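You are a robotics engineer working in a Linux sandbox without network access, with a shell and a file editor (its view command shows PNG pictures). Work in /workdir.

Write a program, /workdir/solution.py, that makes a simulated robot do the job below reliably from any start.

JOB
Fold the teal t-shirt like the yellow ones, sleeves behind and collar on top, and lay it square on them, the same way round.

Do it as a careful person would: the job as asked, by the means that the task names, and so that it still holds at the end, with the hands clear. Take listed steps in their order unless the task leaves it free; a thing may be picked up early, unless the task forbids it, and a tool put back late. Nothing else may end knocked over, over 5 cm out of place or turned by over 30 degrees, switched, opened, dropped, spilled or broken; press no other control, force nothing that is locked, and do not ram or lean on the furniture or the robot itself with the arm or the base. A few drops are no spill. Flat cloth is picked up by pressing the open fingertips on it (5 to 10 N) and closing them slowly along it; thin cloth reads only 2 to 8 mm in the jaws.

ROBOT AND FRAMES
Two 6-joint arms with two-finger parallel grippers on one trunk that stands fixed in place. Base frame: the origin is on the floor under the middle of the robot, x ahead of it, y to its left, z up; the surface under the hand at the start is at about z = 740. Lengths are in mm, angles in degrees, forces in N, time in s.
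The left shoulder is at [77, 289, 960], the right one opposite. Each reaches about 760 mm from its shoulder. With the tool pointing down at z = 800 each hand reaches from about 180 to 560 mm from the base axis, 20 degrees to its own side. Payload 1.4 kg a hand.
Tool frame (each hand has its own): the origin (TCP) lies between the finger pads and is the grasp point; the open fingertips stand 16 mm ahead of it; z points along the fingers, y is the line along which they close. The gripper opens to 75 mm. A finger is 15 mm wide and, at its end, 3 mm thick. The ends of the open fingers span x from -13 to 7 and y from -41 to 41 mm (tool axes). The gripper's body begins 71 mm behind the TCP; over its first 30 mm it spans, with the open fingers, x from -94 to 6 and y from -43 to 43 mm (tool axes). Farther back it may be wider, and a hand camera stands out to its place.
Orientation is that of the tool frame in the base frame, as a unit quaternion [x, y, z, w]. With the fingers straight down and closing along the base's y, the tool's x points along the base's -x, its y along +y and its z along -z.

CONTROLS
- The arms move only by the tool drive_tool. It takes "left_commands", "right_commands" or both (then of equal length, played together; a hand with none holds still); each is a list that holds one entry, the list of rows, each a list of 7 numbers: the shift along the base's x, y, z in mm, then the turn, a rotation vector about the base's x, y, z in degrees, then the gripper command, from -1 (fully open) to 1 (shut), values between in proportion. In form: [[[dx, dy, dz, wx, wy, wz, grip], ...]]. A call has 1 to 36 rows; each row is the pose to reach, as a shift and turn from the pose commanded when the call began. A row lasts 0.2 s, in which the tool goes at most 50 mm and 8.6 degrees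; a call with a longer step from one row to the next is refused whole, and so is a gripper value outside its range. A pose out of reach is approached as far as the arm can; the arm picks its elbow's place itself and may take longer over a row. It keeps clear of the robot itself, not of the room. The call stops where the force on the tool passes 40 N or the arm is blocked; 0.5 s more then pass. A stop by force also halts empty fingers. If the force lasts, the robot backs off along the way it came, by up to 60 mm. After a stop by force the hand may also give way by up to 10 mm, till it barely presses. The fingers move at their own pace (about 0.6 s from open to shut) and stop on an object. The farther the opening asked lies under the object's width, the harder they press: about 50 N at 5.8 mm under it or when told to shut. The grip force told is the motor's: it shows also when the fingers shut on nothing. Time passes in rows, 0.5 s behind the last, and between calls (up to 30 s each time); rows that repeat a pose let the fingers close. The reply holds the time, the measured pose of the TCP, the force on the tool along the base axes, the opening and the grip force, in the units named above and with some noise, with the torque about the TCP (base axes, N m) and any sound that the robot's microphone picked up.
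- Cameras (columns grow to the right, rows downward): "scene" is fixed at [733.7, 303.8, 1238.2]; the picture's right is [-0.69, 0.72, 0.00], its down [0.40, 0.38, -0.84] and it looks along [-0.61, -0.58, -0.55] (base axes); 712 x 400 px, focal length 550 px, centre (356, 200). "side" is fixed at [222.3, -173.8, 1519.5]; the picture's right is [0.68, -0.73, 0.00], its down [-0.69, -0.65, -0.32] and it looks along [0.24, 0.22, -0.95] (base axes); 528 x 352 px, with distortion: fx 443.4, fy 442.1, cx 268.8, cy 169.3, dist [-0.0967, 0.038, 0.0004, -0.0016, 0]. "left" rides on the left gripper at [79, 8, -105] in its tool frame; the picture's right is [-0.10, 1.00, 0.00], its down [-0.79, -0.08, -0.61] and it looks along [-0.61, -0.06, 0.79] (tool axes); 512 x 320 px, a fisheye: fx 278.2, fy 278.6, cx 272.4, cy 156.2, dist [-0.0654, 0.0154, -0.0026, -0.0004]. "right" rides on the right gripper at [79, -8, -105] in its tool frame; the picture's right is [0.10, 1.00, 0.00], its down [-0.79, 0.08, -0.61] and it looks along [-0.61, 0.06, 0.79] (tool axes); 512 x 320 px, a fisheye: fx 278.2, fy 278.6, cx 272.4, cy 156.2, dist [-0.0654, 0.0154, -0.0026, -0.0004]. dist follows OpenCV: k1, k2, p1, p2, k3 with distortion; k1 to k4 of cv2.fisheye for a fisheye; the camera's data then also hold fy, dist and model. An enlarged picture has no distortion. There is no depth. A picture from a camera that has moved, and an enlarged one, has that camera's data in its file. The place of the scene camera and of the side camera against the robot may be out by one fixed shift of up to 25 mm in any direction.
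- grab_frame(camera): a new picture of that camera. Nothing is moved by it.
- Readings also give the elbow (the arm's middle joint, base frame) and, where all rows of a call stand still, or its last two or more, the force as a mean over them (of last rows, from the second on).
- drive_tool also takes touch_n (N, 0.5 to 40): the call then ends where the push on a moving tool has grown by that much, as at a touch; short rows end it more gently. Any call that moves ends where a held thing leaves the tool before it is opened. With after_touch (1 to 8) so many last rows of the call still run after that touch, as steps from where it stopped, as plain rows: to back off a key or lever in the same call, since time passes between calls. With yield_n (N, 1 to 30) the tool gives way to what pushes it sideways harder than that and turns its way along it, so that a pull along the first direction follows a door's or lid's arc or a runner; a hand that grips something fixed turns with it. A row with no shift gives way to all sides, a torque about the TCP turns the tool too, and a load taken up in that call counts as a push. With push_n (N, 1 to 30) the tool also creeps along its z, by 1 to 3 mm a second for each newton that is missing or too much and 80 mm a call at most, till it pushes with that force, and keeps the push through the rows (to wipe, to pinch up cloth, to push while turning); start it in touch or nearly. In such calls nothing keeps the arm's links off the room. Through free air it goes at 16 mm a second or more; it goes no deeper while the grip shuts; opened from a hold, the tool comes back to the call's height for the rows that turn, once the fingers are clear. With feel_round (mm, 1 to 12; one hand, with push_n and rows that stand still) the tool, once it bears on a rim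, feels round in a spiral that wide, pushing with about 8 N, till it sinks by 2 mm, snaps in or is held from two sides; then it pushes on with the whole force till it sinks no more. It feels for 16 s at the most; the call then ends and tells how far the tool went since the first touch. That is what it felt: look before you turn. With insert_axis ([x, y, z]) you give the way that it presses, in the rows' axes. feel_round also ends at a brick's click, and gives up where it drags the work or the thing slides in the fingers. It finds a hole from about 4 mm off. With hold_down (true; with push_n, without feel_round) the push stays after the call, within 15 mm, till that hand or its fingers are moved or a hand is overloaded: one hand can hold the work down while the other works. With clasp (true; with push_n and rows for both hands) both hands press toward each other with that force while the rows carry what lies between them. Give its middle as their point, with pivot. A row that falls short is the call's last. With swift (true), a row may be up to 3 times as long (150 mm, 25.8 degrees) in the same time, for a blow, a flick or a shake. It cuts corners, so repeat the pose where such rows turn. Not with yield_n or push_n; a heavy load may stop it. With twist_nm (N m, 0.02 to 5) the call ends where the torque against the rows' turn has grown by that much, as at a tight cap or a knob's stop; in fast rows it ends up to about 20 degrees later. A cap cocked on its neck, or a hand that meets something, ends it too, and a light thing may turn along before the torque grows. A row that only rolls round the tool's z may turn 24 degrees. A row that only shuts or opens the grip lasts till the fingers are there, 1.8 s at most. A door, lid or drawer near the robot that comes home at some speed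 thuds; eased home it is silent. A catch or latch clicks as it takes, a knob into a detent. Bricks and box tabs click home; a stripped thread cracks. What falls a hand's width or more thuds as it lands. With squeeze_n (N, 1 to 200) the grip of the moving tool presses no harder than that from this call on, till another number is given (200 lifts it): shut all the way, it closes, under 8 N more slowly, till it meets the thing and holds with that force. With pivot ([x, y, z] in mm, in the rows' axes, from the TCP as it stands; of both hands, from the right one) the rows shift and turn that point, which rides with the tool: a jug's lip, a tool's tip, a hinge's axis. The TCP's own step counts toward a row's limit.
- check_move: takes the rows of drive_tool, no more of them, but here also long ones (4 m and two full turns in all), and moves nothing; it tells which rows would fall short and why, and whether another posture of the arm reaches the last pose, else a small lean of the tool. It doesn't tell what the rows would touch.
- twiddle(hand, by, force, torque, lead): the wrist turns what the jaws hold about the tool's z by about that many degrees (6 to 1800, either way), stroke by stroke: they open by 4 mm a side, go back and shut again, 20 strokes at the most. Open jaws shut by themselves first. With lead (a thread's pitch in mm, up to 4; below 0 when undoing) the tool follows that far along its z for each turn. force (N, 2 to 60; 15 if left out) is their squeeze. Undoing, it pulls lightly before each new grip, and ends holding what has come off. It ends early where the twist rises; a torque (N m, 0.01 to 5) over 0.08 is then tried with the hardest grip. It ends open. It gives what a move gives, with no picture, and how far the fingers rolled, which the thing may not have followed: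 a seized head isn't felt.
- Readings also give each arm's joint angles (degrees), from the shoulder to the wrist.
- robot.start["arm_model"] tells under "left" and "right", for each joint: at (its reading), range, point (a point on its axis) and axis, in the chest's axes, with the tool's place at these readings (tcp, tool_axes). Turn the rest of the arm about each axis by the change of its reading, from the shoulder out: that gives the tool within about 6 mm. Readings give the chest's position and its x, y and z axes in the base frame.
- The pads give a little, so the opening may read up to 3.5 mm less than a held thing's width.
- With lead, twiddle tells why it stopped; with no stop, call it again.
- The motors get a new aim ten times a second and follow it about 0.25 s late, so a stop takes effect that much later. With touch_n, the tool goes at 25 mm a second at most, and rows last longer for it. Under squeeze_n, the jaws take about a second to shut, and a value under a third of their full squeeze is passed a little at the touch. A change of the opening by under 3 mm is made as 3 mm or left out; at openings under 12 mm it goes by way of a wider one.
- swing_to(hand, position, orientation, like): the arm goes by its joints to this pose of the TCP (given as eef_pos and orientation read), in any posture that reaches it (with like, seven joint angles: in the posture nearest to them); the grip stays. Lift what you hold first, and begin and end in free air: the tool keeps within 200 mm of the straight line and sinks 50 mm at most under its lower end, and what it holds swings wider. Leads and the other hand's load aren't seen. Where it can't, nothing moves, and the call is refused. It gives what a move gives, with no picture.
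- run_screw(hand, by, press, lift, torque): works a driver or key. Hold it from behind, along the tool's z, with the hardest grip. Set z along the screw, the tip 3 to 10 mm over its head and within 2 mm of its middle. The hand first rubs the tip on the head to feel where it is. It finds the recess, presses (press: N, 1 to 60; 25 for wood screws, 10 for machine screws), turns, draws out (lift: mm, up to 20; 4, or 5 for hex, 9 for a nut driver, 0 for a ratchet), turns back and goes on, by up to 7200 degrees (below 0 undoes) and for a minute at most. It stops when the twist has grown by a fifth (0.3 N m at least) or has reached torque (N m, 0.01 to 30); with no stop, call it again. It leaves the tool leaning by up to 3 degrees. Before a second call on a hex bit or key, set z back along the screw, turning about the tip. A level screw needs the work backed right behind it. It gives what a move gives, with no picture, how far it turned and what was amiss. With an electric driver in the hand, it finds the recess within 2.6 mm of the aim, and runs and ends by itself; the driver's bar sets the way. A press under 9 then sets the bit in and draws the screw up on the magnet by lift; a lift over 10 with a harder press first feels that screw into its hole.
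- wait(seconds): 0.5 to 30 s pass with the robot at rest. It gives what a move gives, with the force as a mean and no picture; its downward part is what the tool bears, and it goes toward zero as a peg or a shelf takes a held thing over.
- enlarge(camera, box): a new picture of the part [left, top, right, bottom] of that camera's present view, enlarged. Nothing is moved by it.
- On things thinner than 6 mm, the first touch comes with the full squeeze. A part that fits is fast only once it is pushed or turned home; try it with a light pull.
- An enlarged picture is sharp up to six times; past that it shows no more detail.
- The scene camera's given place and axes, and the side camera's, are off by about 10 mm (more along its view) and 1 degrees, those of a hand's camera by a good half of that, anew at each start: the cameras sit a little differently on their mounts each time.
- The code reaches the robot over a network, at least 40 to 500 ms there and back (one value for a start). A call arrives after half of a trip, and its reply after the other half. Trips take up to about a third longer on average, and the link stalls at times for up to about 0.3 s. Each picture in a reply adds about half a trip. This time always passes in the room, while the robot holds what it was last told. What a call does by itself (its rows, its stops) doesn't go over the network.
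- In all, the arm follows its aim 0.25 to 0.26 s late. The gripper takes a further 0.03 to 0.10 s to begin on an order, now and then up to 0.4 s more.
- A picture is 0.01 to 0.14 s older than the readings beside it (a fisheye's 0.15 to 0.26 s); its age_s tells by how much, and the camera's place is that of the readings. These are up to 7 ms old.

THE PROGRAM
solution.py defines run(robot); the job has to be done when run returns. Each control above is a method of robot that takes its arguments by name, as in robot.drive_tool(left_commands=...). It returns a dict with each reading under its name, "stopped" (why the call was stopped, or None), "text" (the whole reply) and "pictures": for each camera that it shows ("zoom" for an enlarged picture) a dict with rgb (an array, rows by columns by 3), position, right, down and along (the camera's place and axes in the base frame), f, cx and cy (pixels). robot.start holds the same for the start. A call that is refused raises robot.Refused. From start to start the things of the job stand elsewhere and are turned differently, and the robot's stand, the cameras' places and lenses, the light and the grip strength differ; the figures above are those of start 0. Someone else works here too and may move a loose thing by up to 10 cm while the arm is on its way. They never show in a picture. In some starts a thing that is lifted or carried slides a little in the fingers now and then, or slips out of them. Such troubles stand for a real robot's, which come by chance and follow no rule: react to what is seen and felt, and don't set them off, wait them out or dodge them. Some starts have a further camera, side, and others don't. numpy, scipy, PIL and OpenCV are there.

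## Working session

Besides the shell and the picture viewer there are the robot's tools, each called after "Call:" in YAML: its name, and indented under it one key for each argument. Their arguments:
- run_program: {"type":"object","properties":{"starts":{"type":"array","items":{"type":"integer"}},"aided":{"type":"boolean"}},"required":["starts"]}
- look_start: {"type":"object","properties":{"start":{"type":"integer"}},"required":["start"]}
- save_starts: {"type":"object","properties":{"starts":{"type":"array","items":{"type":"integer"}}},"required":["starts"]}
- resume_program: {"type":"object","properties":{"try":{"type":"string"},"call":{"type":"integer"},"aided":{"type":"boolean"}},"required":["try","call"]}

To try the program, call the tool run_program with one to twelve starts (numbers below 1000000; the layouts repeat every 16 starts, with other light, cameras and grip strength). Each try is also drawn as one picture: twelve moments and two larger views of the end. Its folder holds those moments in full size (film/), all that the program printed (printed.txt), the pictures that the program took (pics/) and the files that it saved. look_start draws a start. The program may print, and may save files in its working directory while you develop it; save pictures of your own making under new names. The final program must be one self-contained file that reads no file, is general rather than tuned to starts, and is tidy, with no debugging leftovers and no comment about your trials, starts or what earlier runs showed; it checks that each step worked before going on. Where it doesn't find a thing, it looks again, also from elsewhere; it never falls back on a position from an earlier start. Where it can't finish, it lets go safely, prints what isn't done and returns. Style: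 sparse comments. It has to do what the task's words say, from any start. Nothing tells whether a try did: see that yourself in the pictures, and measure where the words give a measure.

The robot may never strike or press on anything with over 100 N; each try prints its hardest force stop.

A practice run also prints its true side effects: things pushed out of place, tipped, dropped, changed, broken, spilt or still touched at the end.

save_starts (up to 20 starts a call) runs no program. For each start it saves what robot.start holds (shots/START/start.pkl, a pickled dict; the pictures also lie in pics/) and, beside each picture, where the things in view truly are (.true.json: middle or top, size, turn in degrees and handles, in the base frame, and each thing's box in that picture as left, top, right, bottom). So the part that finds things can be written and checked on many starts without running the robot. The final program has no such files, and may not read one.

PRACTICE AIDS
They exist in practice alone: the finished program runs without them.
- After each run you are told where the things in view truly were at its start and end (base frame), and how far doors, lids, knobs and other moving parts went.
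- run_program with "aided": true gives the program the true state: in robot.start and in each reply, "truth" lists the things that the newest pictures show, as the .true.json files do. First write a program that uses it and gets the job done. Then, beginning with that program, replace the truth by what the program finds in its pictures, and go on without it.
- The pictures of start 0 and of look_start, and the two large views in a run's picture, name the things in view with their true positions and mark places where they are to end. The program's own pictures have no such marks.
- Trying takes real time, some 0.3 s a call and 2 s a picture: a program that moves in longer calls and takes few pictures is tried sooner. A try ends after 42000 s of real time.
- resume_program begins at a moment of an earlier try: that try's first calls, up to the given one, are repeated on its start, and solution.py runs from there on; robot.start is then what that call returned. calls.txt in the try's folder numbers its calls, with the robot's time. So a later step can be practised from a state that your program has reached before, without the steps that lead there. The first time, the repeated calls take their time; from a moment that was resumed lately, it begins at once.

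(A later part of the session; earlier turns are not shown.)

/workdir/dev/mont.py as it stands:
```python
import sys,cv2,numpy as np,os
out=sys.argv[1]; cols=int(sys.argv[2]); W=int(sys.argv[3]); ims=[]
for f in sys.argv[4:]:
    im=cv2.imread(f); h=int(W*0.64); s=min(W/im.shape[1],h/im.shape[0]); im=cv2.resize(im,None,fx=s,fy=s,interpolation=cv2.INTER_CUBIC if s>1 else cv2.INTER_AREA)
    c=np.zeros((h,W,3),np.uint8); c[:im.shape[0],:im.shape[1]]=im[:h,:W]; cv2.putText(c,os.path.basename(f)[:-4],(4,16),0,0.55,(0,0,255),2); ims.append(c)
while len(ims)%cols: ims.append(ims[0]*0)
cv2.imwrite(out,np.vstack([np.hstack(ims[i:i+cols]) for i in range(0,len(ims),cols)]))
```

View /tmp/a.png

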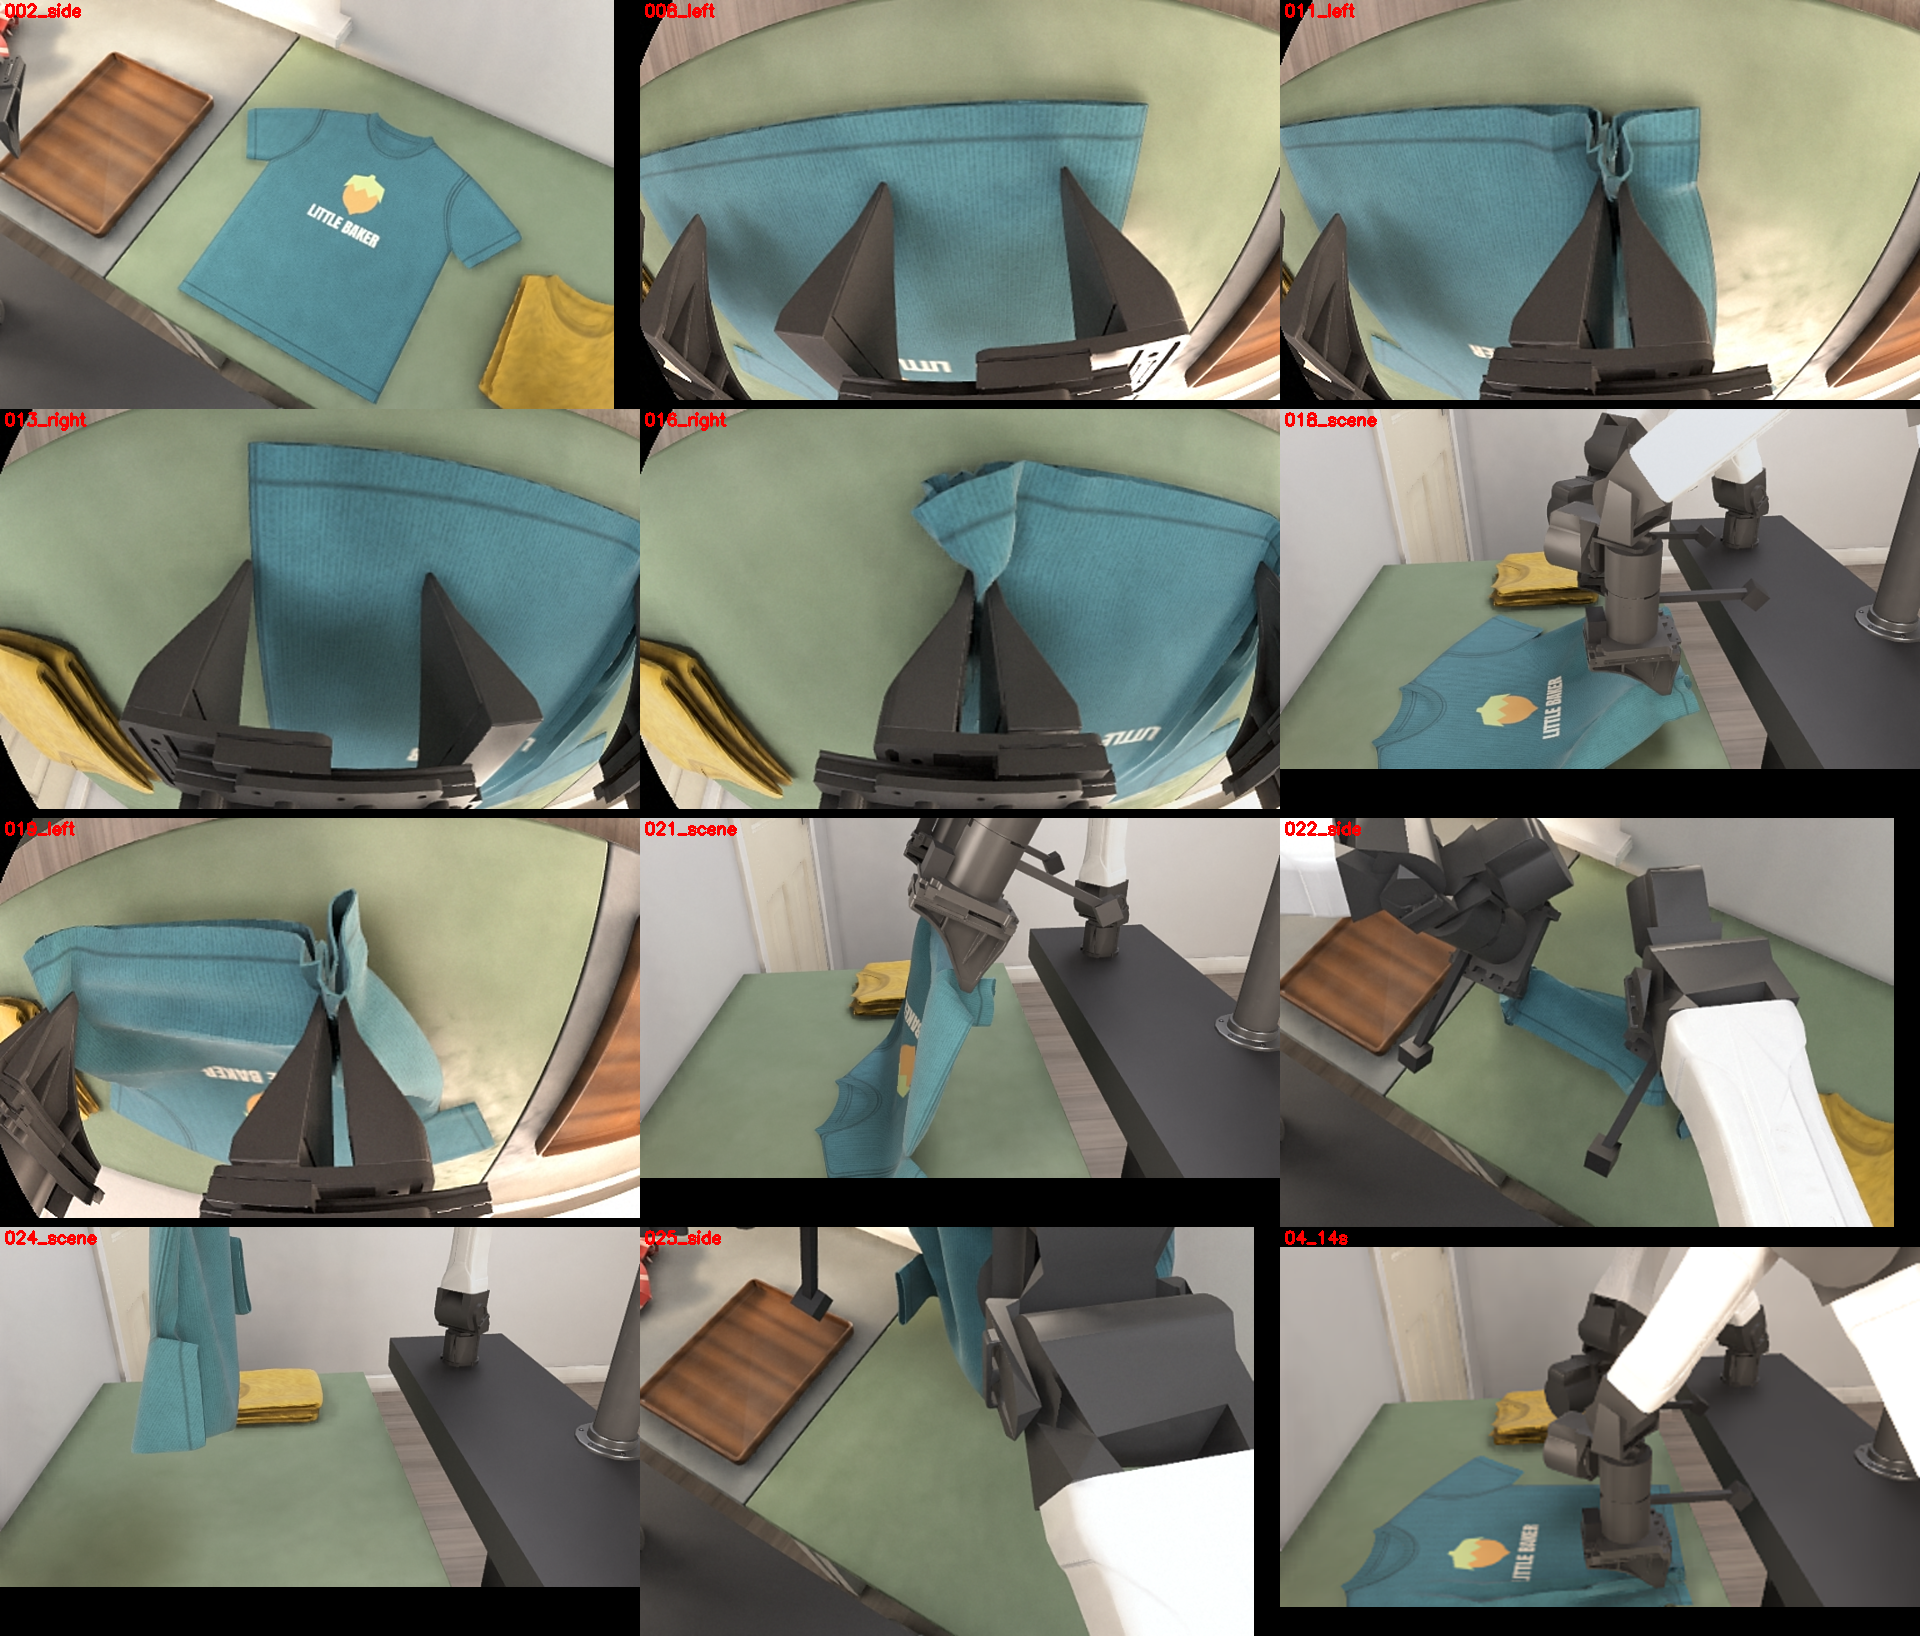

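View /tmp/a.png

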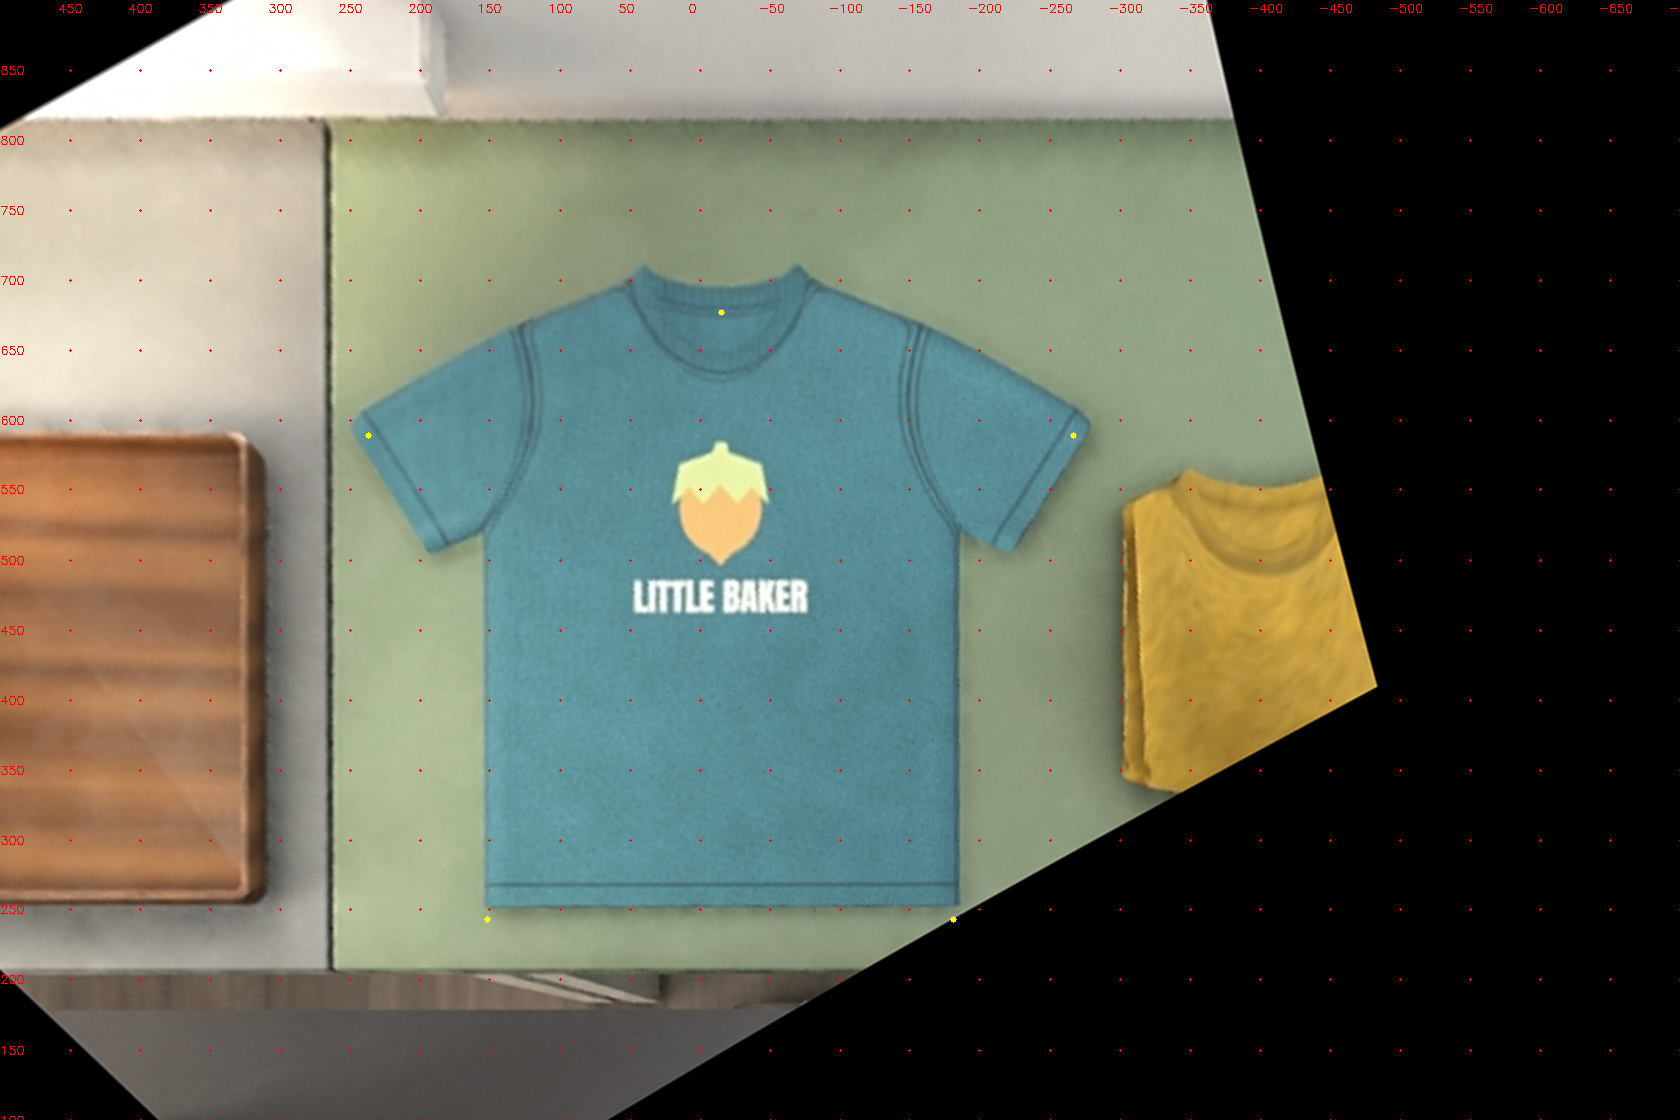

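View /tmp/b.png

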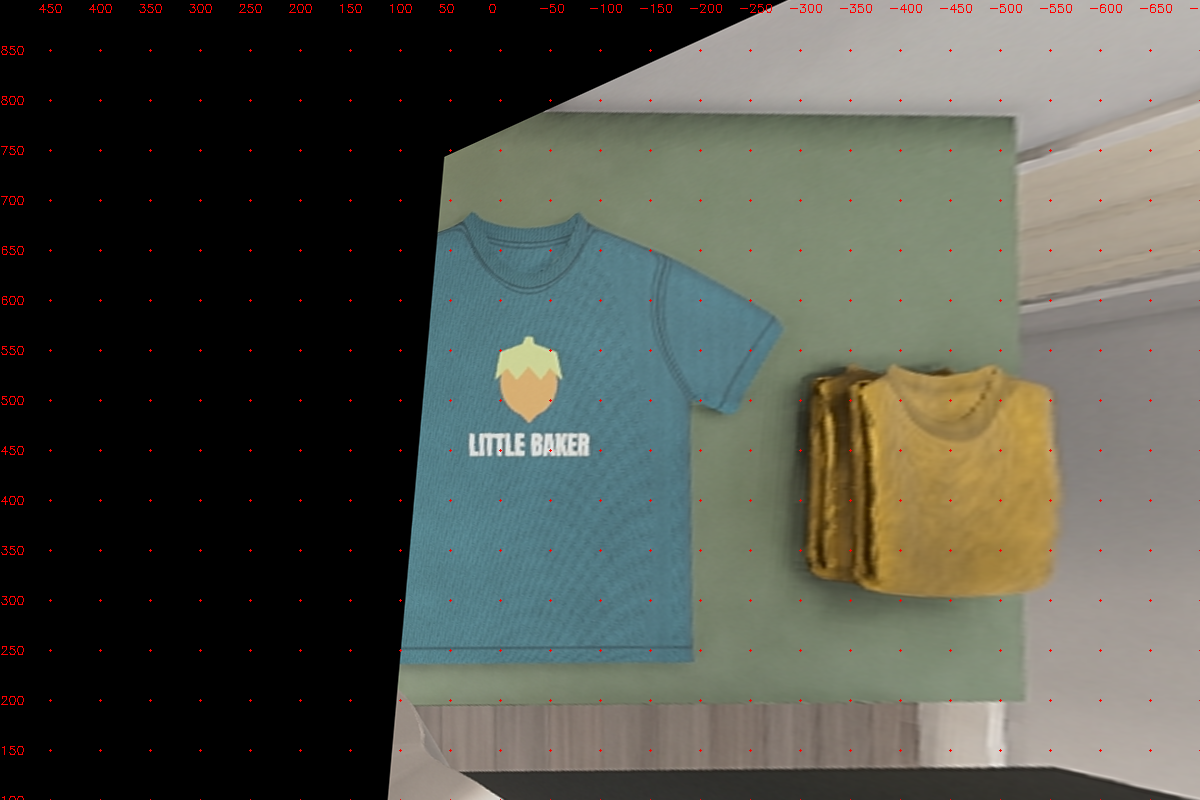

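Call:
save_starts:
  starts: [17,33,49,65,81,97,113,129,145,161,177]

```text
shots/17: start.pkl, pics/000_scene.true.json, pics/000_right.true.json, pics/000_left.true.json, pics/000_side.true.json
shots/33: start.pkl, pics/000_scene.true.json, pics/000_right.true.json, pics/000_left.true.json, pics/000_side.true.json
shots/49: start.pkl, pics/000_scene.true.json, pics/000_right.true.json, pics/000_left.true.json, pics/000_side.true.json
shots/65: start.pkl, pics/000_scene.true.json, pics/000_right.true.json, pics/000_left.true.json, pics/000_side.true.json
shots/81: start.pkl, pics/000_scene.true.json, pics/000_right.true.json, pics/000_left.true.json, pics/000_side.true.json
shots/97: start.pkl, pics/000_scene.true.json, pics/000_right.true.json, pics/000_left.true.json, pics/000_side.true.json
shots/113: start.pkl, pics/000_scene.true.json, pics/000_right.true.json, pics/000_left.true.json, pics/000_side.true.json
shots/129: start.pkl, pics/000_scene.true.json, pics/000_right.true.json, pics/000_left.true.json, pics/000_side.true.json
shots/145: start.pkl, pics/000_scene.true.json, pics/000_right.true.json, pics/000_left.true.json, pics/000_side.true.json
shots/161: start.pkl, pics/000_scene.true.json, pics/000_right.true.json, pics/000_left.true.json, pics/000_side.true.json
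shots/177: start.pkl, pics/000_scene.true.json, pics/000_right.true.json, pics/000_left.true.json, pics/000_side.true.json
```

```bash
cd /workdir; python3 -c "
import pickle, json, glob, numpy as np
for i in range(1,180,16):
    s=pickle.load(open(f'shots/{i}/start.pkl','rb'))
    th={}
    for f in sorted(glob.glob(f'shots/{i}/pics/*.true.json')):
        for t in json.load(open(f))['things']: th[(t['name'][:8],tuple(t['centre']))]=t
    print(i, s['left_eef_pos'], s['right_eef_pos'], {c:(p['position'].tolist(),p['f']) for c,p in s['pictures'].items() if c in('scene','side')}, list(th))
"
python3 dev/mont.py /tmp/a.png 4 480 $(for i in 1 17 33 49 65 81 97 113 129 145 161 177; do echo shots/$i/pics/000_scene.png; done)
```

```text
1 [314.6, 114.4, 951.5] [353.3, -175.4, 952.2] {'scene': ([391.6, 512.0, 1224.5], 549.5), 'side': ([130.4, -154.7, 1493.0], 443.4)} [('teal t-s', (474.0, -15.0, 742.0)), ('folded y', (423.0, -389.0, 771.0)), ('folded y', (433.0, -386.0, 750.0)), ('wooden t', (403.0, 425.0, 752.0))]
17 [314.7, 104.0, 951.9] [312.1, -114.1, 952.2] {'scene': ([161.1, -512.7, 1235.2], 549.5), 'side': ([167.2, 41.3, 1515.9], 443.4)} [('teal t-s', (474.0, -15.0, 742.0)), ('folded y', (423.0, -389.0, 771.0)), ('folded y', (433.0, -386.0, 750.0)), ('wooden t', (403.0, 425.0, 752.0))]
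33 [310.8, 124.4, 951.4] [299.8, -144.4, 1018.4] {'scene': ([674.9, 338.5, 1314.5], 549.5), 'side': ([121.7, 91.4, 1493.5], 443.4)} [('teal t-s', (474.0, -15.0, 742.0)), ('folded y', (423.0, -389.0, 771.0)), ('wooden t', (403.0, 425.0, 752.0)), ('folded y', (433.0, -386.0, 750.0))]
49 [251.4, 103.0, 1011.7] [345.2, -190.4, 951.6] {'scene': ([236.0, 440.9, 1300.0], 549.5), 'side': ([268.3, -170.1, 1527.1], 443.4)} [('teal t-s', (474.0, -15.0, 742.0)), ('folded y', (423.0, -389.0, 771.0)), ('folded y', (433.0, -386.0, 750.0)), ('wooden t', (403.0, 425.0, 752.0))]
65 [300.4, 147.1, 975.6] [358.1, -164.5, 951.8] {'scene': ([594.4, -285.7, 1417.4], 549.5), 'side': ([95.6, -19.9, 1860.6], 443.4)} [('teal t-s', (474.0, -15.0, 742.0)), ('folded y', (423.0, -389.0, 771.0)), ('folded y', (433.0, -386.0, 750.0)), ('wooden t', (403.0, 425.0, 752.0))]
81 [306.6, 127.3, 1005.0] [292.2, -160.1, 986.5] {'scene': ([202.9, 512.1, 1219.1], 549.5), 'side': ([214.4, -14.2, 1529.2], 443.4)} [('teal t-s', (474.0, -15.0, 742.0)), ('folded y', (423.0, -389.0, 771.0)), ('folded y', (433.0, -386.0, 750.0)), ('wooden t', (403.0, 425.0, 752.0))]
97 [253.4, 96.2, 1017.6] [308.0, -124.7, 952.1] {'scene': ([152.8, -512.0, 1245.8], 549.5), 'side': ([582.2, 61.7, 1488.8], 443.4)} [('teal t-s', (474.0, -15.0, 742.0)), ('folded y', (423.0, -389.0, 771.0)), ('folded y', (433.0, -386.0, 750.0))]
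113 [314.5, 104.8, 952.0] [294.7, -156.7, 1010.1] {'scene': ([289.4, -512.3, 1307.4], 549.5), 'side': ([203.1, 57.6, 1521.2], 443.4)} [('teal t-s', (474.0, -15.0, 742.0)), ('folded y', (423.0, -389.0, 771.0)), ('folded y', (433.0, -386.0, 750.0)), ('wooden t', (403.0, 425.0, 752.0))]
129 [311.4, 113.6, 952.1] [304.3, -137.1, 985.6] {'scene': ([486.6, -530.5, 1235.1], 549.5), 'side': ([222.3, 56.1, 1527.0], 443.4)} [('teal t-s', (474.0, -15.0, 742.0)), ('folded y', (423.0, -389.0, 771.0)), ('folded y', (433.0, -386.0, 750.0)), ('wooden t', (403.0, 425.0, 752.0))]
145 [355.3, 167.4, 951.6] [304.8, -133.7, 1003.6] {'scene': ([214.0, -490.4, 1264.3], 549.5), 'side': ([154.0, 135.1, 1504.0], 443.4)} [('teal t-s', (474.0, -15.0, 742.0)), ('wooden t', (403.0, 425.0, 752.0)), ('folded y', (423.0, -389.0, 771.0)), ('folded y', (433.0, -386.0, 750.0))]
161 [257.8, 92.2, 1010.0] [356.0, -169.0, 952.1] {'scene': ([114.6, 446.3, 1241.9], 549.5), 'side': ([132.0, -147.5, 1497.6], 443.4)} [('teal t-s', (474.0, -15.0, 742.0)), ('folded y', (423.0, -389.0, 771.0)), ('folded y', (433.0, -386.0, 750.0)), ('wooden t', (403.0, 425.0, 752.0))]
177 [298.7, 151.5, 1022.5] [299.7, -144.5, 1000.8] {'scene': ([479.3, 474.4, 1304.2], 549.5), 'side': ([264.2, -55.3, 1535.4], 443.4)} [('teal t-s', (474.0, -15.0, 742.0)), ('folded y', (423.0, -389.0, 771.0)), ('folded y', (433.0, -386.0, 750.0)), ('wooden t', (403.0, 425.0, 752.0))]
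```

View /tmp/a.png

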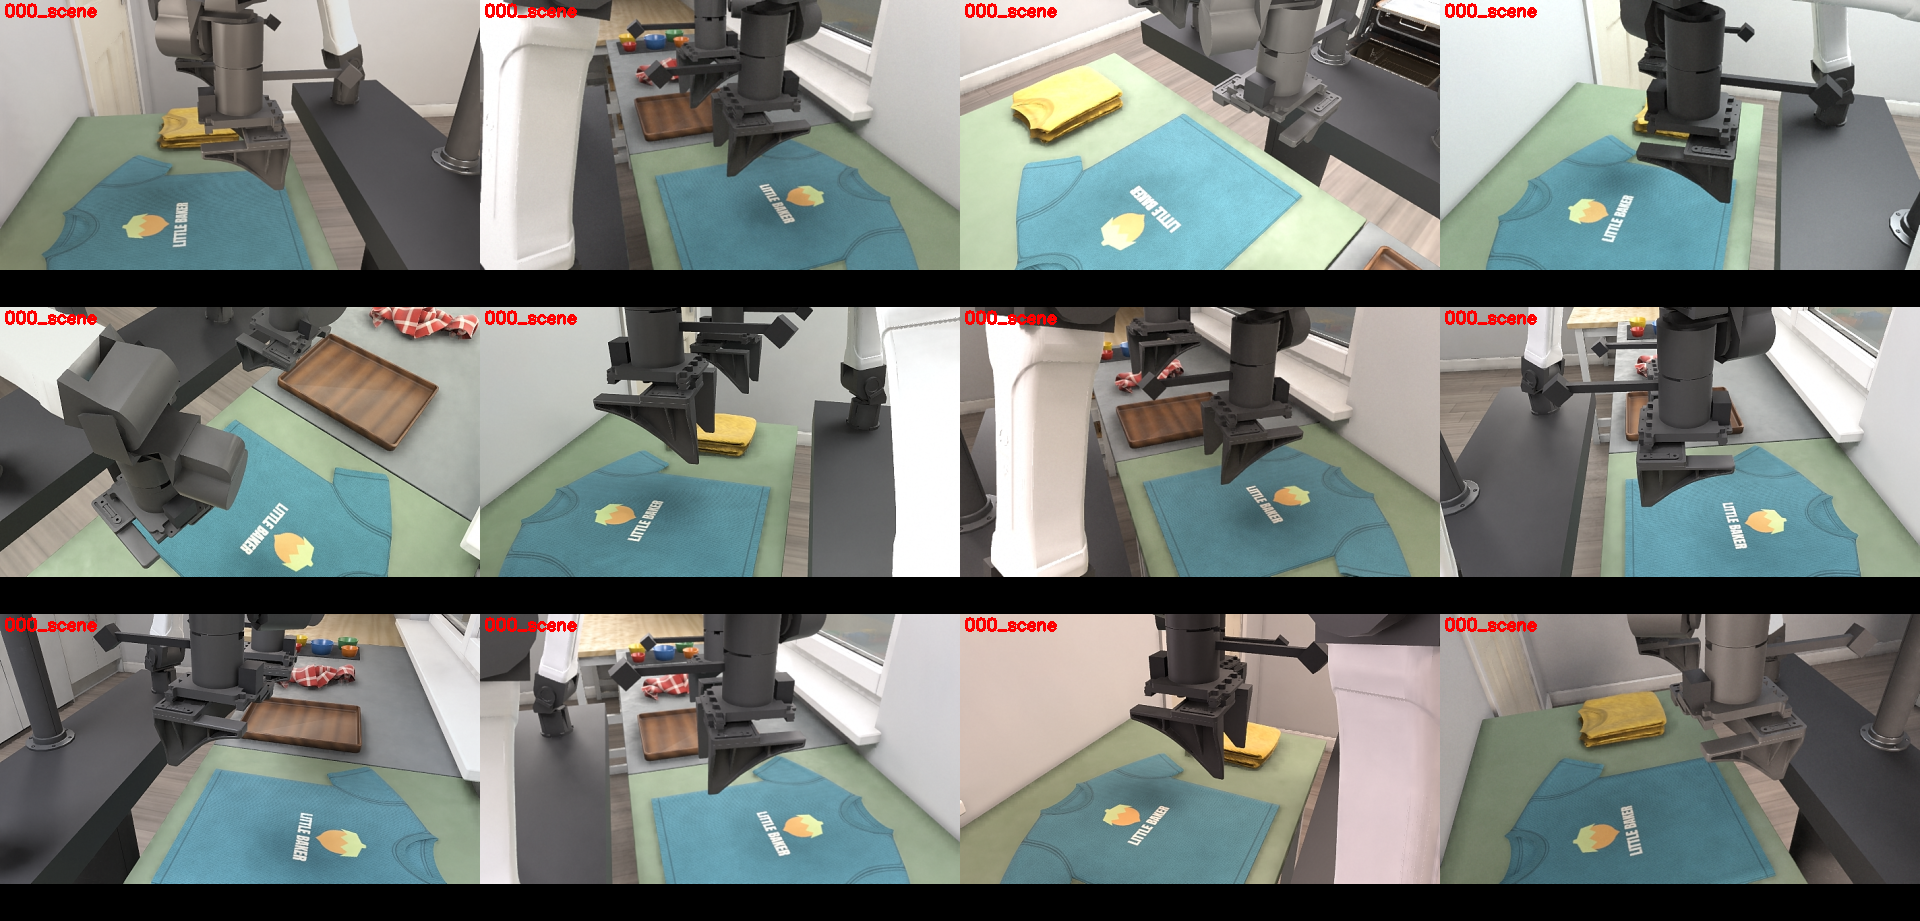

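```bash
cd /workdir/dev && cat > lib1.py <<'E'
import numpy as np, cv2, time, json
from scipy.spatial.transform import Rotation as Rot
DOWN=Rot.from_matrix(np.diag([-1.,1,-1]))
HS=('left','right'); TIP=np.array([0,0,16.]); TZ=740.
def rx(a): return Rot.from_euler('x',a,degrees=True)
def ry(a): return Rot.from_euler('y',a,degrees=True)
def rz(a): return Rot.from_euler('z',a,degrees=True)
def ori(yaw=0,tilt=0,roll=0): return rz(yaw)*ry(-tilt)*DOWN*rz(roll)
def gcmd(w): return float(np.clip(1-w/37.5,-1,1))
class Arm:
    def __init__(s, m, chest):
        keep=[0,1,3,4,5,6]
        s.at=np.array(m['at'])[keep]; s.rng=np.array(m['range'])[keep]+[3,-3]; s.rng[2,0]=20
        s.pt=np.array(m['point'])[keep]+chest; s.ax=np.array(m['axis'])[keep]
        s.ax/=np.linalg.norm(s.ax,axis=1)[:,None]
        s.tcp=np.array(m['tcp'])+chest; s.R=Rot.from_matrix(np.array(m['tool_axes']).T).as_matrix()
    def fk(s,q):
        R=np.eye(3); t=np.zeros(3); P=[];A=[]
        for i in range(6):
            P.append(R@s.pt[i]+t); A.append(R@s.ax[i])
            r=cv2.Rodrigues(s.ax[i]*np.radians(q[i]-s.at[i]))[0]
            t=t+R@(s.pt[i]-r@s.pt[i]); R=R@r
        return R@s.tcp+t,R@s.R,np.array(P),np.array(A)
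    def ik(s,p,R,q=None,it=40):
        q=s.at.copy() if q is None else q.copy(); R=R.as_matrix()
        for _ in range(it):
            pp,RR,P,A=s.fk(q)
            e=np.r_[p-pp,200*cv2.Rodrigues(R@RR.T)[0].ravel()]
            if np.linalg.norm(e)<0.2: break
            J=np.vstack([np.cross(A,pp-P).T,200*A.T])
            d=np.degrees(np.linalg.solve(J.T@J+100*np.eye(6),J.T@e))
            d*=min(1,20/np.abs(d).max())
            q=np.clip(q+d,s.rng[:,0],s.rng[:,1])
        return q,np.linalg.norm(e)
    def lean(s,tip,R):
        d=np.asarray(tip,float)-s.pt[0]; ax=np.array([d[1],-d[0],0]); ax/=np.linalg.norm(ax)
        for a in range(0,80,3):
            R2=Rot.from_rotvec(ax*a,degrees=True)*R
            if s.ik(tip-R2.apply(TIP),R2)[1]<1: return R2
        print('UNREACHABLE',tip); return R
class Bot:
    def __init__(s,robot,model=None):
        s.r=robot; s.st=robot.start; s.t0=time.time(); s.n=0
        s.grip={h:(gcmd(s.st[h+'_gripper_width']) if s.st[h+'_gripper_width']>15 else 1.) for h in HS}
        s.arm={h:Arm((model or s.st['arm_model'])[h],np.array([0,0,960.])) for h in HS}
        s.cmd={h:(s.pos(h),s.rot(h)) for h in HS}
    def pos(s,h): return np.array(s.st[h+'_eef_pos'])
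    def rot(s,h): return Rot.from_quat(s.st[h+'_orientation'])
    def tip(s,h): return s.pos(h)+s.rot(h).apply(TIP)
    def ctip(s,h): return s.cmd[h][0]+s.cmd[h][1].apply(TIP)
    def log(s,tag):
        print(f"[{s.n}] {tag} t={s.st['t']} real={time.time()-s.t0:.0f} {s.st['stopped'] or ''}", *[f"\n     {h[0]} tip={s.tip(h).round().tolist()} err={(s.tip(h)-s.ctip(h)).round().tolist()} {(s.rot(h)*s.cmd[h][1].inv()).as_rotvec(degrees=True).round().tolist()} F={s.st[h+'_contact_force']} w={s.st[h+'_gripper_width']}" for h in HS],flush=True)
    def play(s,seq,tag='',**kw):
        """seq: hand -> list of (tip, rot, grip)"""
        N=len(next(iter(seq.values())))
        for a in range(0,N,36):
            rows={}
            for h,v in seq.items():
                p0,R0=s.cmd[h]
                rows[h+'_commands']=[[[float(x) for x in (*(p-R.apply(TIP)-p0),*(R*R0.inv()).as_rotvec(degrees=True),g)] for p,R,g in v[a:a+36]]]
                p,R,g=v[a:a+36][-1]; s.cmd[h]=(p-R.apply(TIP),R); s.grip[h]=g
            s.st=s.r.drive_tool(**rows,**kw); s.n+=1; s.log(tag)
            if s.st['stopped']:
                for h in seq: s.cmd[h]=(s.pos(h),s.rot(h))
                return False
        return True
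    def path(s,goals,step=30,tag='',lean=True,**kw):
        """goals: hand -> list of (tip, rot or None[, grip[, rows]])"""
        k=len(next(iter(goals.values()))); cur={h:(s.ctip(h),s.cmd[h][1],s.grip[h]) for h in goals}; seq={h:[] for h in goals}
        for i in range(k):
            nx={}; n=1
            for h in goals:
                g=goals[h][i]; p=np.array(g[0],float); R=cur[h][1] if g[1] is None else g[1]
                if lean and g[1] is not None: R=s.arm[h].lean(p,R)
                nx[h]=(p,R,g[2] if len(g)>2 and g[2] is not None else cur[h][2])
                n=max(n,g[3] if len(g)>3 else 1,int(np.ceil(max(np.linalg.norm(p-cur[h][0])/step,np.degrees((R*cur[h][1].inv()).magnitude())/8.3))))
            for h in goals:
                d=(nx[h][1]*cur[h][1].inv()).as_rotvec()
                for j in range(1,n+1): seq[h].append((cur[h][0]+(nx[h][0]-cur[h][0])*j/n,Rot.from_rotvec(d*j/n)*cur[h][1],cur[h][2]+(nx[h][2]-cur[h][2])*j/n))
            cur=nx
        return s.play(seq,tag,**kw)
    def go(s,step=45,tag='go',**g): return s.path({h:[v] for h,v in g.items()},step,tag)
    def pinch(s,hands,force=7,wait=4,close=5):
        seq={h:[(s.ctip(h),s.cmd[h][1],g) for g in [s.grip[h]]*wait+list(np.linspace(s.grip[h],1,close+1)[1:])] for h in hands}
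        s.play(seq,'pinch',push_n=force,insert_axis=[0,0,-1])
        for h in hands:
            p,R=s.cmd[h]; s.cmd[h]=(np.array([p[0],p[1],s.pos(h)[2]-10]),R)
    def shot(s,*cams):
        out=[]
        for c in cams:
            r=s.r.grab_frame(camera=c); s.n+=1; out.append(r['pictures'][c]); s.truth=r.get('truth',[])
        for t in s.truth:
            if 'teal' in t['name']: print('   truth',json.dumps({k:v for k,v in t.items() if k not in('box','name','corners')}).replace('.0','').replace(' ',''))
        return out
def variant(robot):
    return {392:1,161:17,675:33,236:49,594:65,203:81,153:97,289:113,487:129,214:145,115:161,479:177}.get(round(float(robot.start['pictures']['scene']['position'][0])))
E
cat > dry.py <<'E'
import sys, pickle, json, glob, numpy as np, importlib.util
from scipy.spatial.transform import Rotation as Rot
sys.path.insert(0,'/workdir/dev')
import lib1
def seg(a,b,r):
    n=max(2,int(np.linalg.norm(b-a)/15)); return np.c_[np.linspace(a,b,n),np.full(n,r)]
def body(arm,q):
    p,R,P,A=arm.fk(q); T=lambda *v:p+R@np.array(v,float)
    return {'upper':seg(P[1],P[2],45),'fore':seg(P[2],P[3],38),'wrist':np.vstack([seg(P[3],P[4],38),seg(P[4],P[5],35),seg(P[5],T(-44,0,-90),33)]),
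     'grip':np.vstack([seg(T(x,-30,-86),T(x,30,-86),17) for x in(-80,-44,-8)]+[seg(T(-3,0,-70),T(-3,0,0),12)]),'cam':seg(T(-20,0,-125),T(88,0,-115),16)}
class Fake:
    class Refused(Exception): pass
    def __init__(s,i):
        s.start=pickle.load(open(f'/workdir/shots/{i}/start.pkl','rb')); th={}
        for f in sorted(glob.glob(f'/workdir/shots/{i}/pics/*.true.json')):
            for t in json.load(open(f))['things']: th[(t['name'],tuple(t['centre']))]=t
        s.start['truth']=list(th.values()); s.st=dict(s.start)
        s.arm={h:lib1.Arm(s.start['arm_model'][h],np.array([0,0,960.])) for h in lib1.HS}
        for a in s.arm.values(): a.rng=a.rng+[-3,3]; a.rng[2,0]=5
        s.q={h:s.arm[h].at.copy() for h in lib1.HS}
        s.c={h:(np.array(s.st[h+'_eef_pos']),Rot.from_quat(s.st[h+'_orientation'])) for h in lib1.HS}
    def drive_tool(s,left_commands=None,right_commands=None,**kw):
        cm={h:np.array(c[0]) for h,c in(('left',left_commands),('right',right_commands)) if c}
        n=len(next(iter(cm.values()))); assert n<=36; worst=(1e9,); err=0; low=1e9; plate=1e9
        for c in cm.values():
            d=np.diff(np.vstack([np.zeros(7),c]),axis=0); assert np.linalg.norm(d[:,:3],axis=1).max()<=(150 if kw.get('swift') else 50)
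        for i in range(n):
            for h,c in cm.items():
                s.q[h],e=s.arm[h].ik(s.c[h][0]+c[i,:3],Rot.from_rotvec(c[i,3:6],degrees=True)*s.c[h][1],s.q[h]); err=max(err,e)
            B={h:body(s.arm[h],s.q[h]) for h in lib1.HS}
            for a,u in B['left'].items():
                for b,v in B['right'].items():
                    d=(np.linalg.norm(u[:,None,:3]-v[None,:,:3],axis=2)-u[:,None,3]-v[None,:,3]).min(); worst=min(worst,(round(d),a,b,i))
            for h in B:
                u=np.vstack([B[h]['cam'],B[h]['wrist']]); low=min(low,(u[:,2]-u[:,3]).min()-740)
                plate=min(plate,(np.maximum(u[:,0]-150,u[:,2]-850)-u[:,3]).min())
        for h,c in cm.items():
            p=s.c[h][0]+c[-1,:3]; R=Rot.from_rotvec(c[-1,3:6],degrees=True)*s.c[h][1]
            s.st[h+'_eef_pos']=p.tolist(); s.st[h+'_orientation']=R.as_quat().tolist(); s.st[h+'_gripper_width']=max(4,37.5*(1-c[-1,6]))
            s.c[h]=(p-[0,0,10*('push_n' in kw)],R)
        s.st['t']=round(s.st['t']+0.2*n+0.8,1)
        print(f'DRY t={s.st["t"]} rows={n} ikerr={err:.0f} gap={worst} low={low:.0f} plate={plate:.0f} qL={s.q["left"].round()} qR={s.q["right"].round()}')
        return dict(s.st)
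    def grab_frame(s,camera): s.st['t']+=0.4; return dict(s.st)
    def wait(s,seconds): s.st['t']+=seconds; return dict(s.st)
if __name__=='__main__':
    sp=importlib.util.spec_from_file_location('sol','/workdir/solution.py'); m=importlib.util.module_from_spec(sp); sp.loader.exec_module(m)
    m.Bot.log=lambda s,tag:print('     ',tag,end=' ^\n') if 0 else None
    for i in sys.argv[1:]: print('== start',i); m.run(Fake(int(i)))
E
cat > e2.py <<'E'
def run(robot):
    b=Bot(robot); V=variant(robot)
    op,u0,u1,lean,inn,H={1:(35,40,390,0,120,185),177:(50,30,400,25,120,185),33:(25,70,350,0,120,185),81:(35,40,390,40,120,185)}[V]
    h,c=243,-15; y=c+94
    P={'left':np.array([h+u1,y,TZ]),'right':np.array([h+u0,y,TZ])}
    R={'left':ori(0,40 if u1>360 else 33),'right':ori(0,25)}
    b.go(left=([500,200,900],ori(0,30),gcmd(op)))
    b.path({k:[(P[k]+[0,0,60],R[k],gcmd(op)),(P[k]+[0,0,10],R[k],None,3)] for k in HS},45,'approach')
    b.pinch(HS); b.shot('left','right')
    sp={'left':np.array([4,0,0]),'right':np.array([-4,0,0])}
    b.path({k:[(P[k]+sp[k]+[0,-10,40],R[k]),(P[k]+sp[k]+[0,-inn,H],R[k])] for k in HS},25,'lift')
    b.shot('scene','right')
    L=rx(-lean)
    b.path({k:[(P[k]+sp[k]+[0,-inn+30,135],R[k]),(P[k]+sp[k]+[0,-inn+85,80],rx(-lean/2)*R[k])] for k in HS},20,'lay')
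    b.shot('scene','right')
    b.path({k:[(P[k]+sp[k]+[0,-inn+135,30],(L*R[k] if k=='right' else rx(-lean/2)*R[k])),(P[k]+sp[k]+[0,-inn+165,14],None)] for k in HS},20,'lay')
    b.shot('scene','right')
    b.path({k:[(b.ctip(k),None,gcmd(25),2),(b.ctip(k)-60*b.cmd[k][1].apply([0,0,1]),None),(b.ctip(k)+[-20,0,140],R[k])] for k in HS},30,'release')
    b.shot('right')
    b.go(left=([400,330,950],ori(0,20)),right=([300,-250,950],ori(0,20)))
    b.shot('scene','side')
E
cat lib1.py e2.py > ../solution.py; python3 dry.py 1 177 33 81 | grep -v truth
```

```text
== start 1
DRY t=1.8 rows=5 ikerr=0 gap=(201, 'wrist', 'wrist', 0) low=213 plate=145 qL=[14. 22. 96. 33. 97. 13.] qR=[20. 19. 89. 72. 89. 20.]
DRY t=4.6 rows=10 ikerr=0 gap=(44, 'upper', 'wrist', 6) low=38 plate=-18 qL=[ 24.  65.  61.  17. 105.  19.] qR=[ 64.  43.  96.  29. 112.  62.]
DRY t=7.2 rows=9 ikerr=0 gap=(62, 'upper', 'wrist', 0) low=38 plate=-18 qL=[ 24.  65.  61.  17. 105.  19.] qR=[ 64.  43.  96.  29. 112.  62.]
DRY t=10.8 rows=10 ikerr=0 gap=(49, 'fore', 'wrist', 5) low=48 plate=-20 qL=[ 35.  61.  35.  33. 112.  27.] qR=[ 55.   6. 107.  52. 110.  52.]
DRY t=13.8 rows=7 ikerr=0 gap=(38, 'upper', 'wrist', 6) low=108 plate=36 qL=[ 27.  66.  43.  35. 107.  22.] qR=[ 62.  29. 102.  37. 112.  60.]
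DRY t=16.6 rows=6 ikerr=0 gap=(42, 'upper', 'wrist', 0) low=42 plate=-22 qL=[ 20.  61.  68.  12. 102.  15.] qR=[ 67.  51.  81.  38. 113.  65.]
DRY t=19.8 rows=8 ikerr=0 gap=(1, 'upper', 'wrist', 7) low=42 plate=-22 qL=[ 20.  46.  64.  32. 103.  16.] qR=[ 69.  40.  66.  64. 113.  67.]
DRY t=22.8 rows=9 ikerr=0 gap=(56, 'fore', 'wrist', 0) low=194 plate=117 qL=[ -5.   5. 103.  52.  88.  -5.] qR=[ 13. -16. 121.  55.  94.  12.]
== start 177
DRY t=2.0 rows=6 ikerr=0 gap=(194, 'wrist', 'wrist', 0) low=213 plate=162 qL=[14. 22. 96. 33. 97. 13.] qR=[28. 11. 88. 81. 89. 28.]
DRY t=4.8 rows=10 ikerr=0 gap=(38, 'upper', 'wrist', 6) low=38 plate=-28 qL=[ 24.  67.  56.  19. 105.  19.] qR=[ 65.  43.  97.  29. 113.  63.]
DRY t=7.4 rows=9 ikerr=0 gap=(56, 'upper', 'wrist', 0) low=38 plate=-28 qL=[ 24.  67.  56.  19. 105.  19.] qR=[ 65.  43.  97.  29. 113.  63.]
DRY t=11.0 rows=10 ikerr=0 gap=(45, 'upper', 'wrist', 1) low=48 plate=-25 qL=[ 34.  68.  23.  39. 112.  27.] qR=[ 56.   5. 108.  52. 111.  54.]
DRY t=14.0 rows=7 ikerr=0 gap=(31, 'upper', 'wrist', 6) low=107 plate=34 qL=[24. 62. 52. 25. 96. 26.] qR=[ 66.  39.  86.  55. 118.  63.]
DRY t=16.8 rows=6 ikerr=52 gap=(-18, 'upper', 'fore', 4) low=41 plate=-34 qL=[16. 61. 71.  7. 91. 20.] qR=[ 71.  81.  25.  86. 122.  69.]
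DRY t=20.2 rows=9 ikerr=78 gap=(-23, 'upper', 'fore', 5) low=41 plate=-34 qL=[ 20.  48.  59.  34. 103.  16.] qR=[ 70.  39.  68.  64. 113.  68.]
DRY t=23.2 rows=9 ikerr=0 gap=(52, 'upper', 'wrist', 0) low=194 plate=117 qL=[ -5.   5. 103.  52.  88.  -5.] qR=[ 13. -16. 121.  55.  94.  12.]
== start 33
DRY t=1.8 rows=5 ikerr=0 gap=(183, 'wrist', 'grip', 0) low=213 plate=145 qL=[14. 22. 96. 33. 97. 13.] qR=[28. 12. 83. 85. 89. 28.]
DRY t=4.6 rows=10 ikerr=0 gap=(41, 'fore', 'wrist', 6) low=56 plate=12 qL=[ 25.  61.  66.  23. 103.  21.] qR=[ 60.  46.  91.  30. 112.  58.]
DRY t=7.2 rows=9 ikerr=0 gap=(57, 'fore', 'wrist', 0) low=56 plate=12 qL=[ 25.  61.  66.  23. 103.  21.] qR=[ 60.  46.  91.  30. 112.  58.]
DRY t=10.8 rows=10 ikerr=0 gap=(32, 'fore', 'wrist', 6) low=66 plate=8 qL=[ 36.  65.  22.  53. 109.  31.] qR=[ 51.  10. 103.  51. 109.  48.]
DRY t=13.8 rows=7 ikerr=0 gap=(30, 'fore', 'wrist', 3) low=126 plate=36 qL=[ 28.  61.  48.  41. 105.  24.] qR=[ 58.  32.  98.  37. 111.  56.]
DRY t=16.6 rows=6 ikerr=0 gap=(39, 'fore', 'wrist', 0) low=60 plate=8 qL=[ 20.  57.  73.  19. 101.  17.] qR=[ 63.  53.  76.  39. 112.  61.]
DRY t=20.0 rows=9 ikerr=0 gap=(9, 'fore', 'wrist', 8) low=60 plate=-1 qL=[ 21.  42.  66.  40. 101.  18.] qR=[ 66.  43.  62.  65. 113.  63.]
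DRY t=23.0 rows=9 ikerr=0 gap=(49, 'fore', 'wrist', 0) low=210 plate=117 qL=[ -5.   5. 103.  52.  88.  -5.] qR=[ 13. -16. 121.  55.  94.  12.]
== start 81
DRY t=2.0 rows=6 ikerr=0 gap=(193, 'wrist', 'wrist', 0) low=213 plate=157 qL=[14. 22. 96. 33. 97. 13.] qR=[27.  8. 95. 77. 89. 26.]
DRY t=4.8 rows=10 ikerr=0 gap=(44, 'upper', 'wrist', 6) low=38 plate=-18 qL=[ 24.  65.  61.  17. 105.  19.] qR=[ 64.  43.  96.  29. 112.  62.]
DRY t=7.4 rows=9 ikerr=0 gap=(61, 'upper', 'wrist', 0) low=38 plate=-18 qL=[ 24.  65.  61.  17. 105.  19.] qR=[ 64.  43.  96.  29. 112.  62.]
DRY t=11.0 rows=10 ikerr=0 gap=(49, 'fore', 'wrist', 5) low=48 plate=-20 qL=[ 35.  61.  35.  33. 112.  27.] qR=[ 55.   6. 107.  52. 110.  52.]
DRY t=14.0 rows=7 ikerr=0 gap=(24, 'upper', 'wrist', 6) low=105 plate=31 qL=[22. 56. 65. 15. 90. 29.] qR=[ 66.  47.  73.  67. 121.  63.]
DRY t=16.8 rows=6 ikerr=41 gap=(-5, 'upper', 'fore', 4) low=39 plate=-32 qL=[14. 58. 78.  0. 84. 23.] qR=[ 72.  82.  23.  88. 129.  75.]
DRY t=20.0 rows=8 ikerr=396 gap=(-23, 'upper', 'wrist', 4) low=-147 plate=-80 qL=[ 20.  46.  64.  32. 103.  16.] qR=[ 70. 118.   5.  88. 116.  72.]
DRY t=23.0 rows=9 ikerr=446 gap=(198, 'cam', 'fore', 2) low=-146 plate=-51 qL=[ -5.   5. 102.  52.  88.  -5.] qR=[ 26. 118.   5.  88. 107.  29.]
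```

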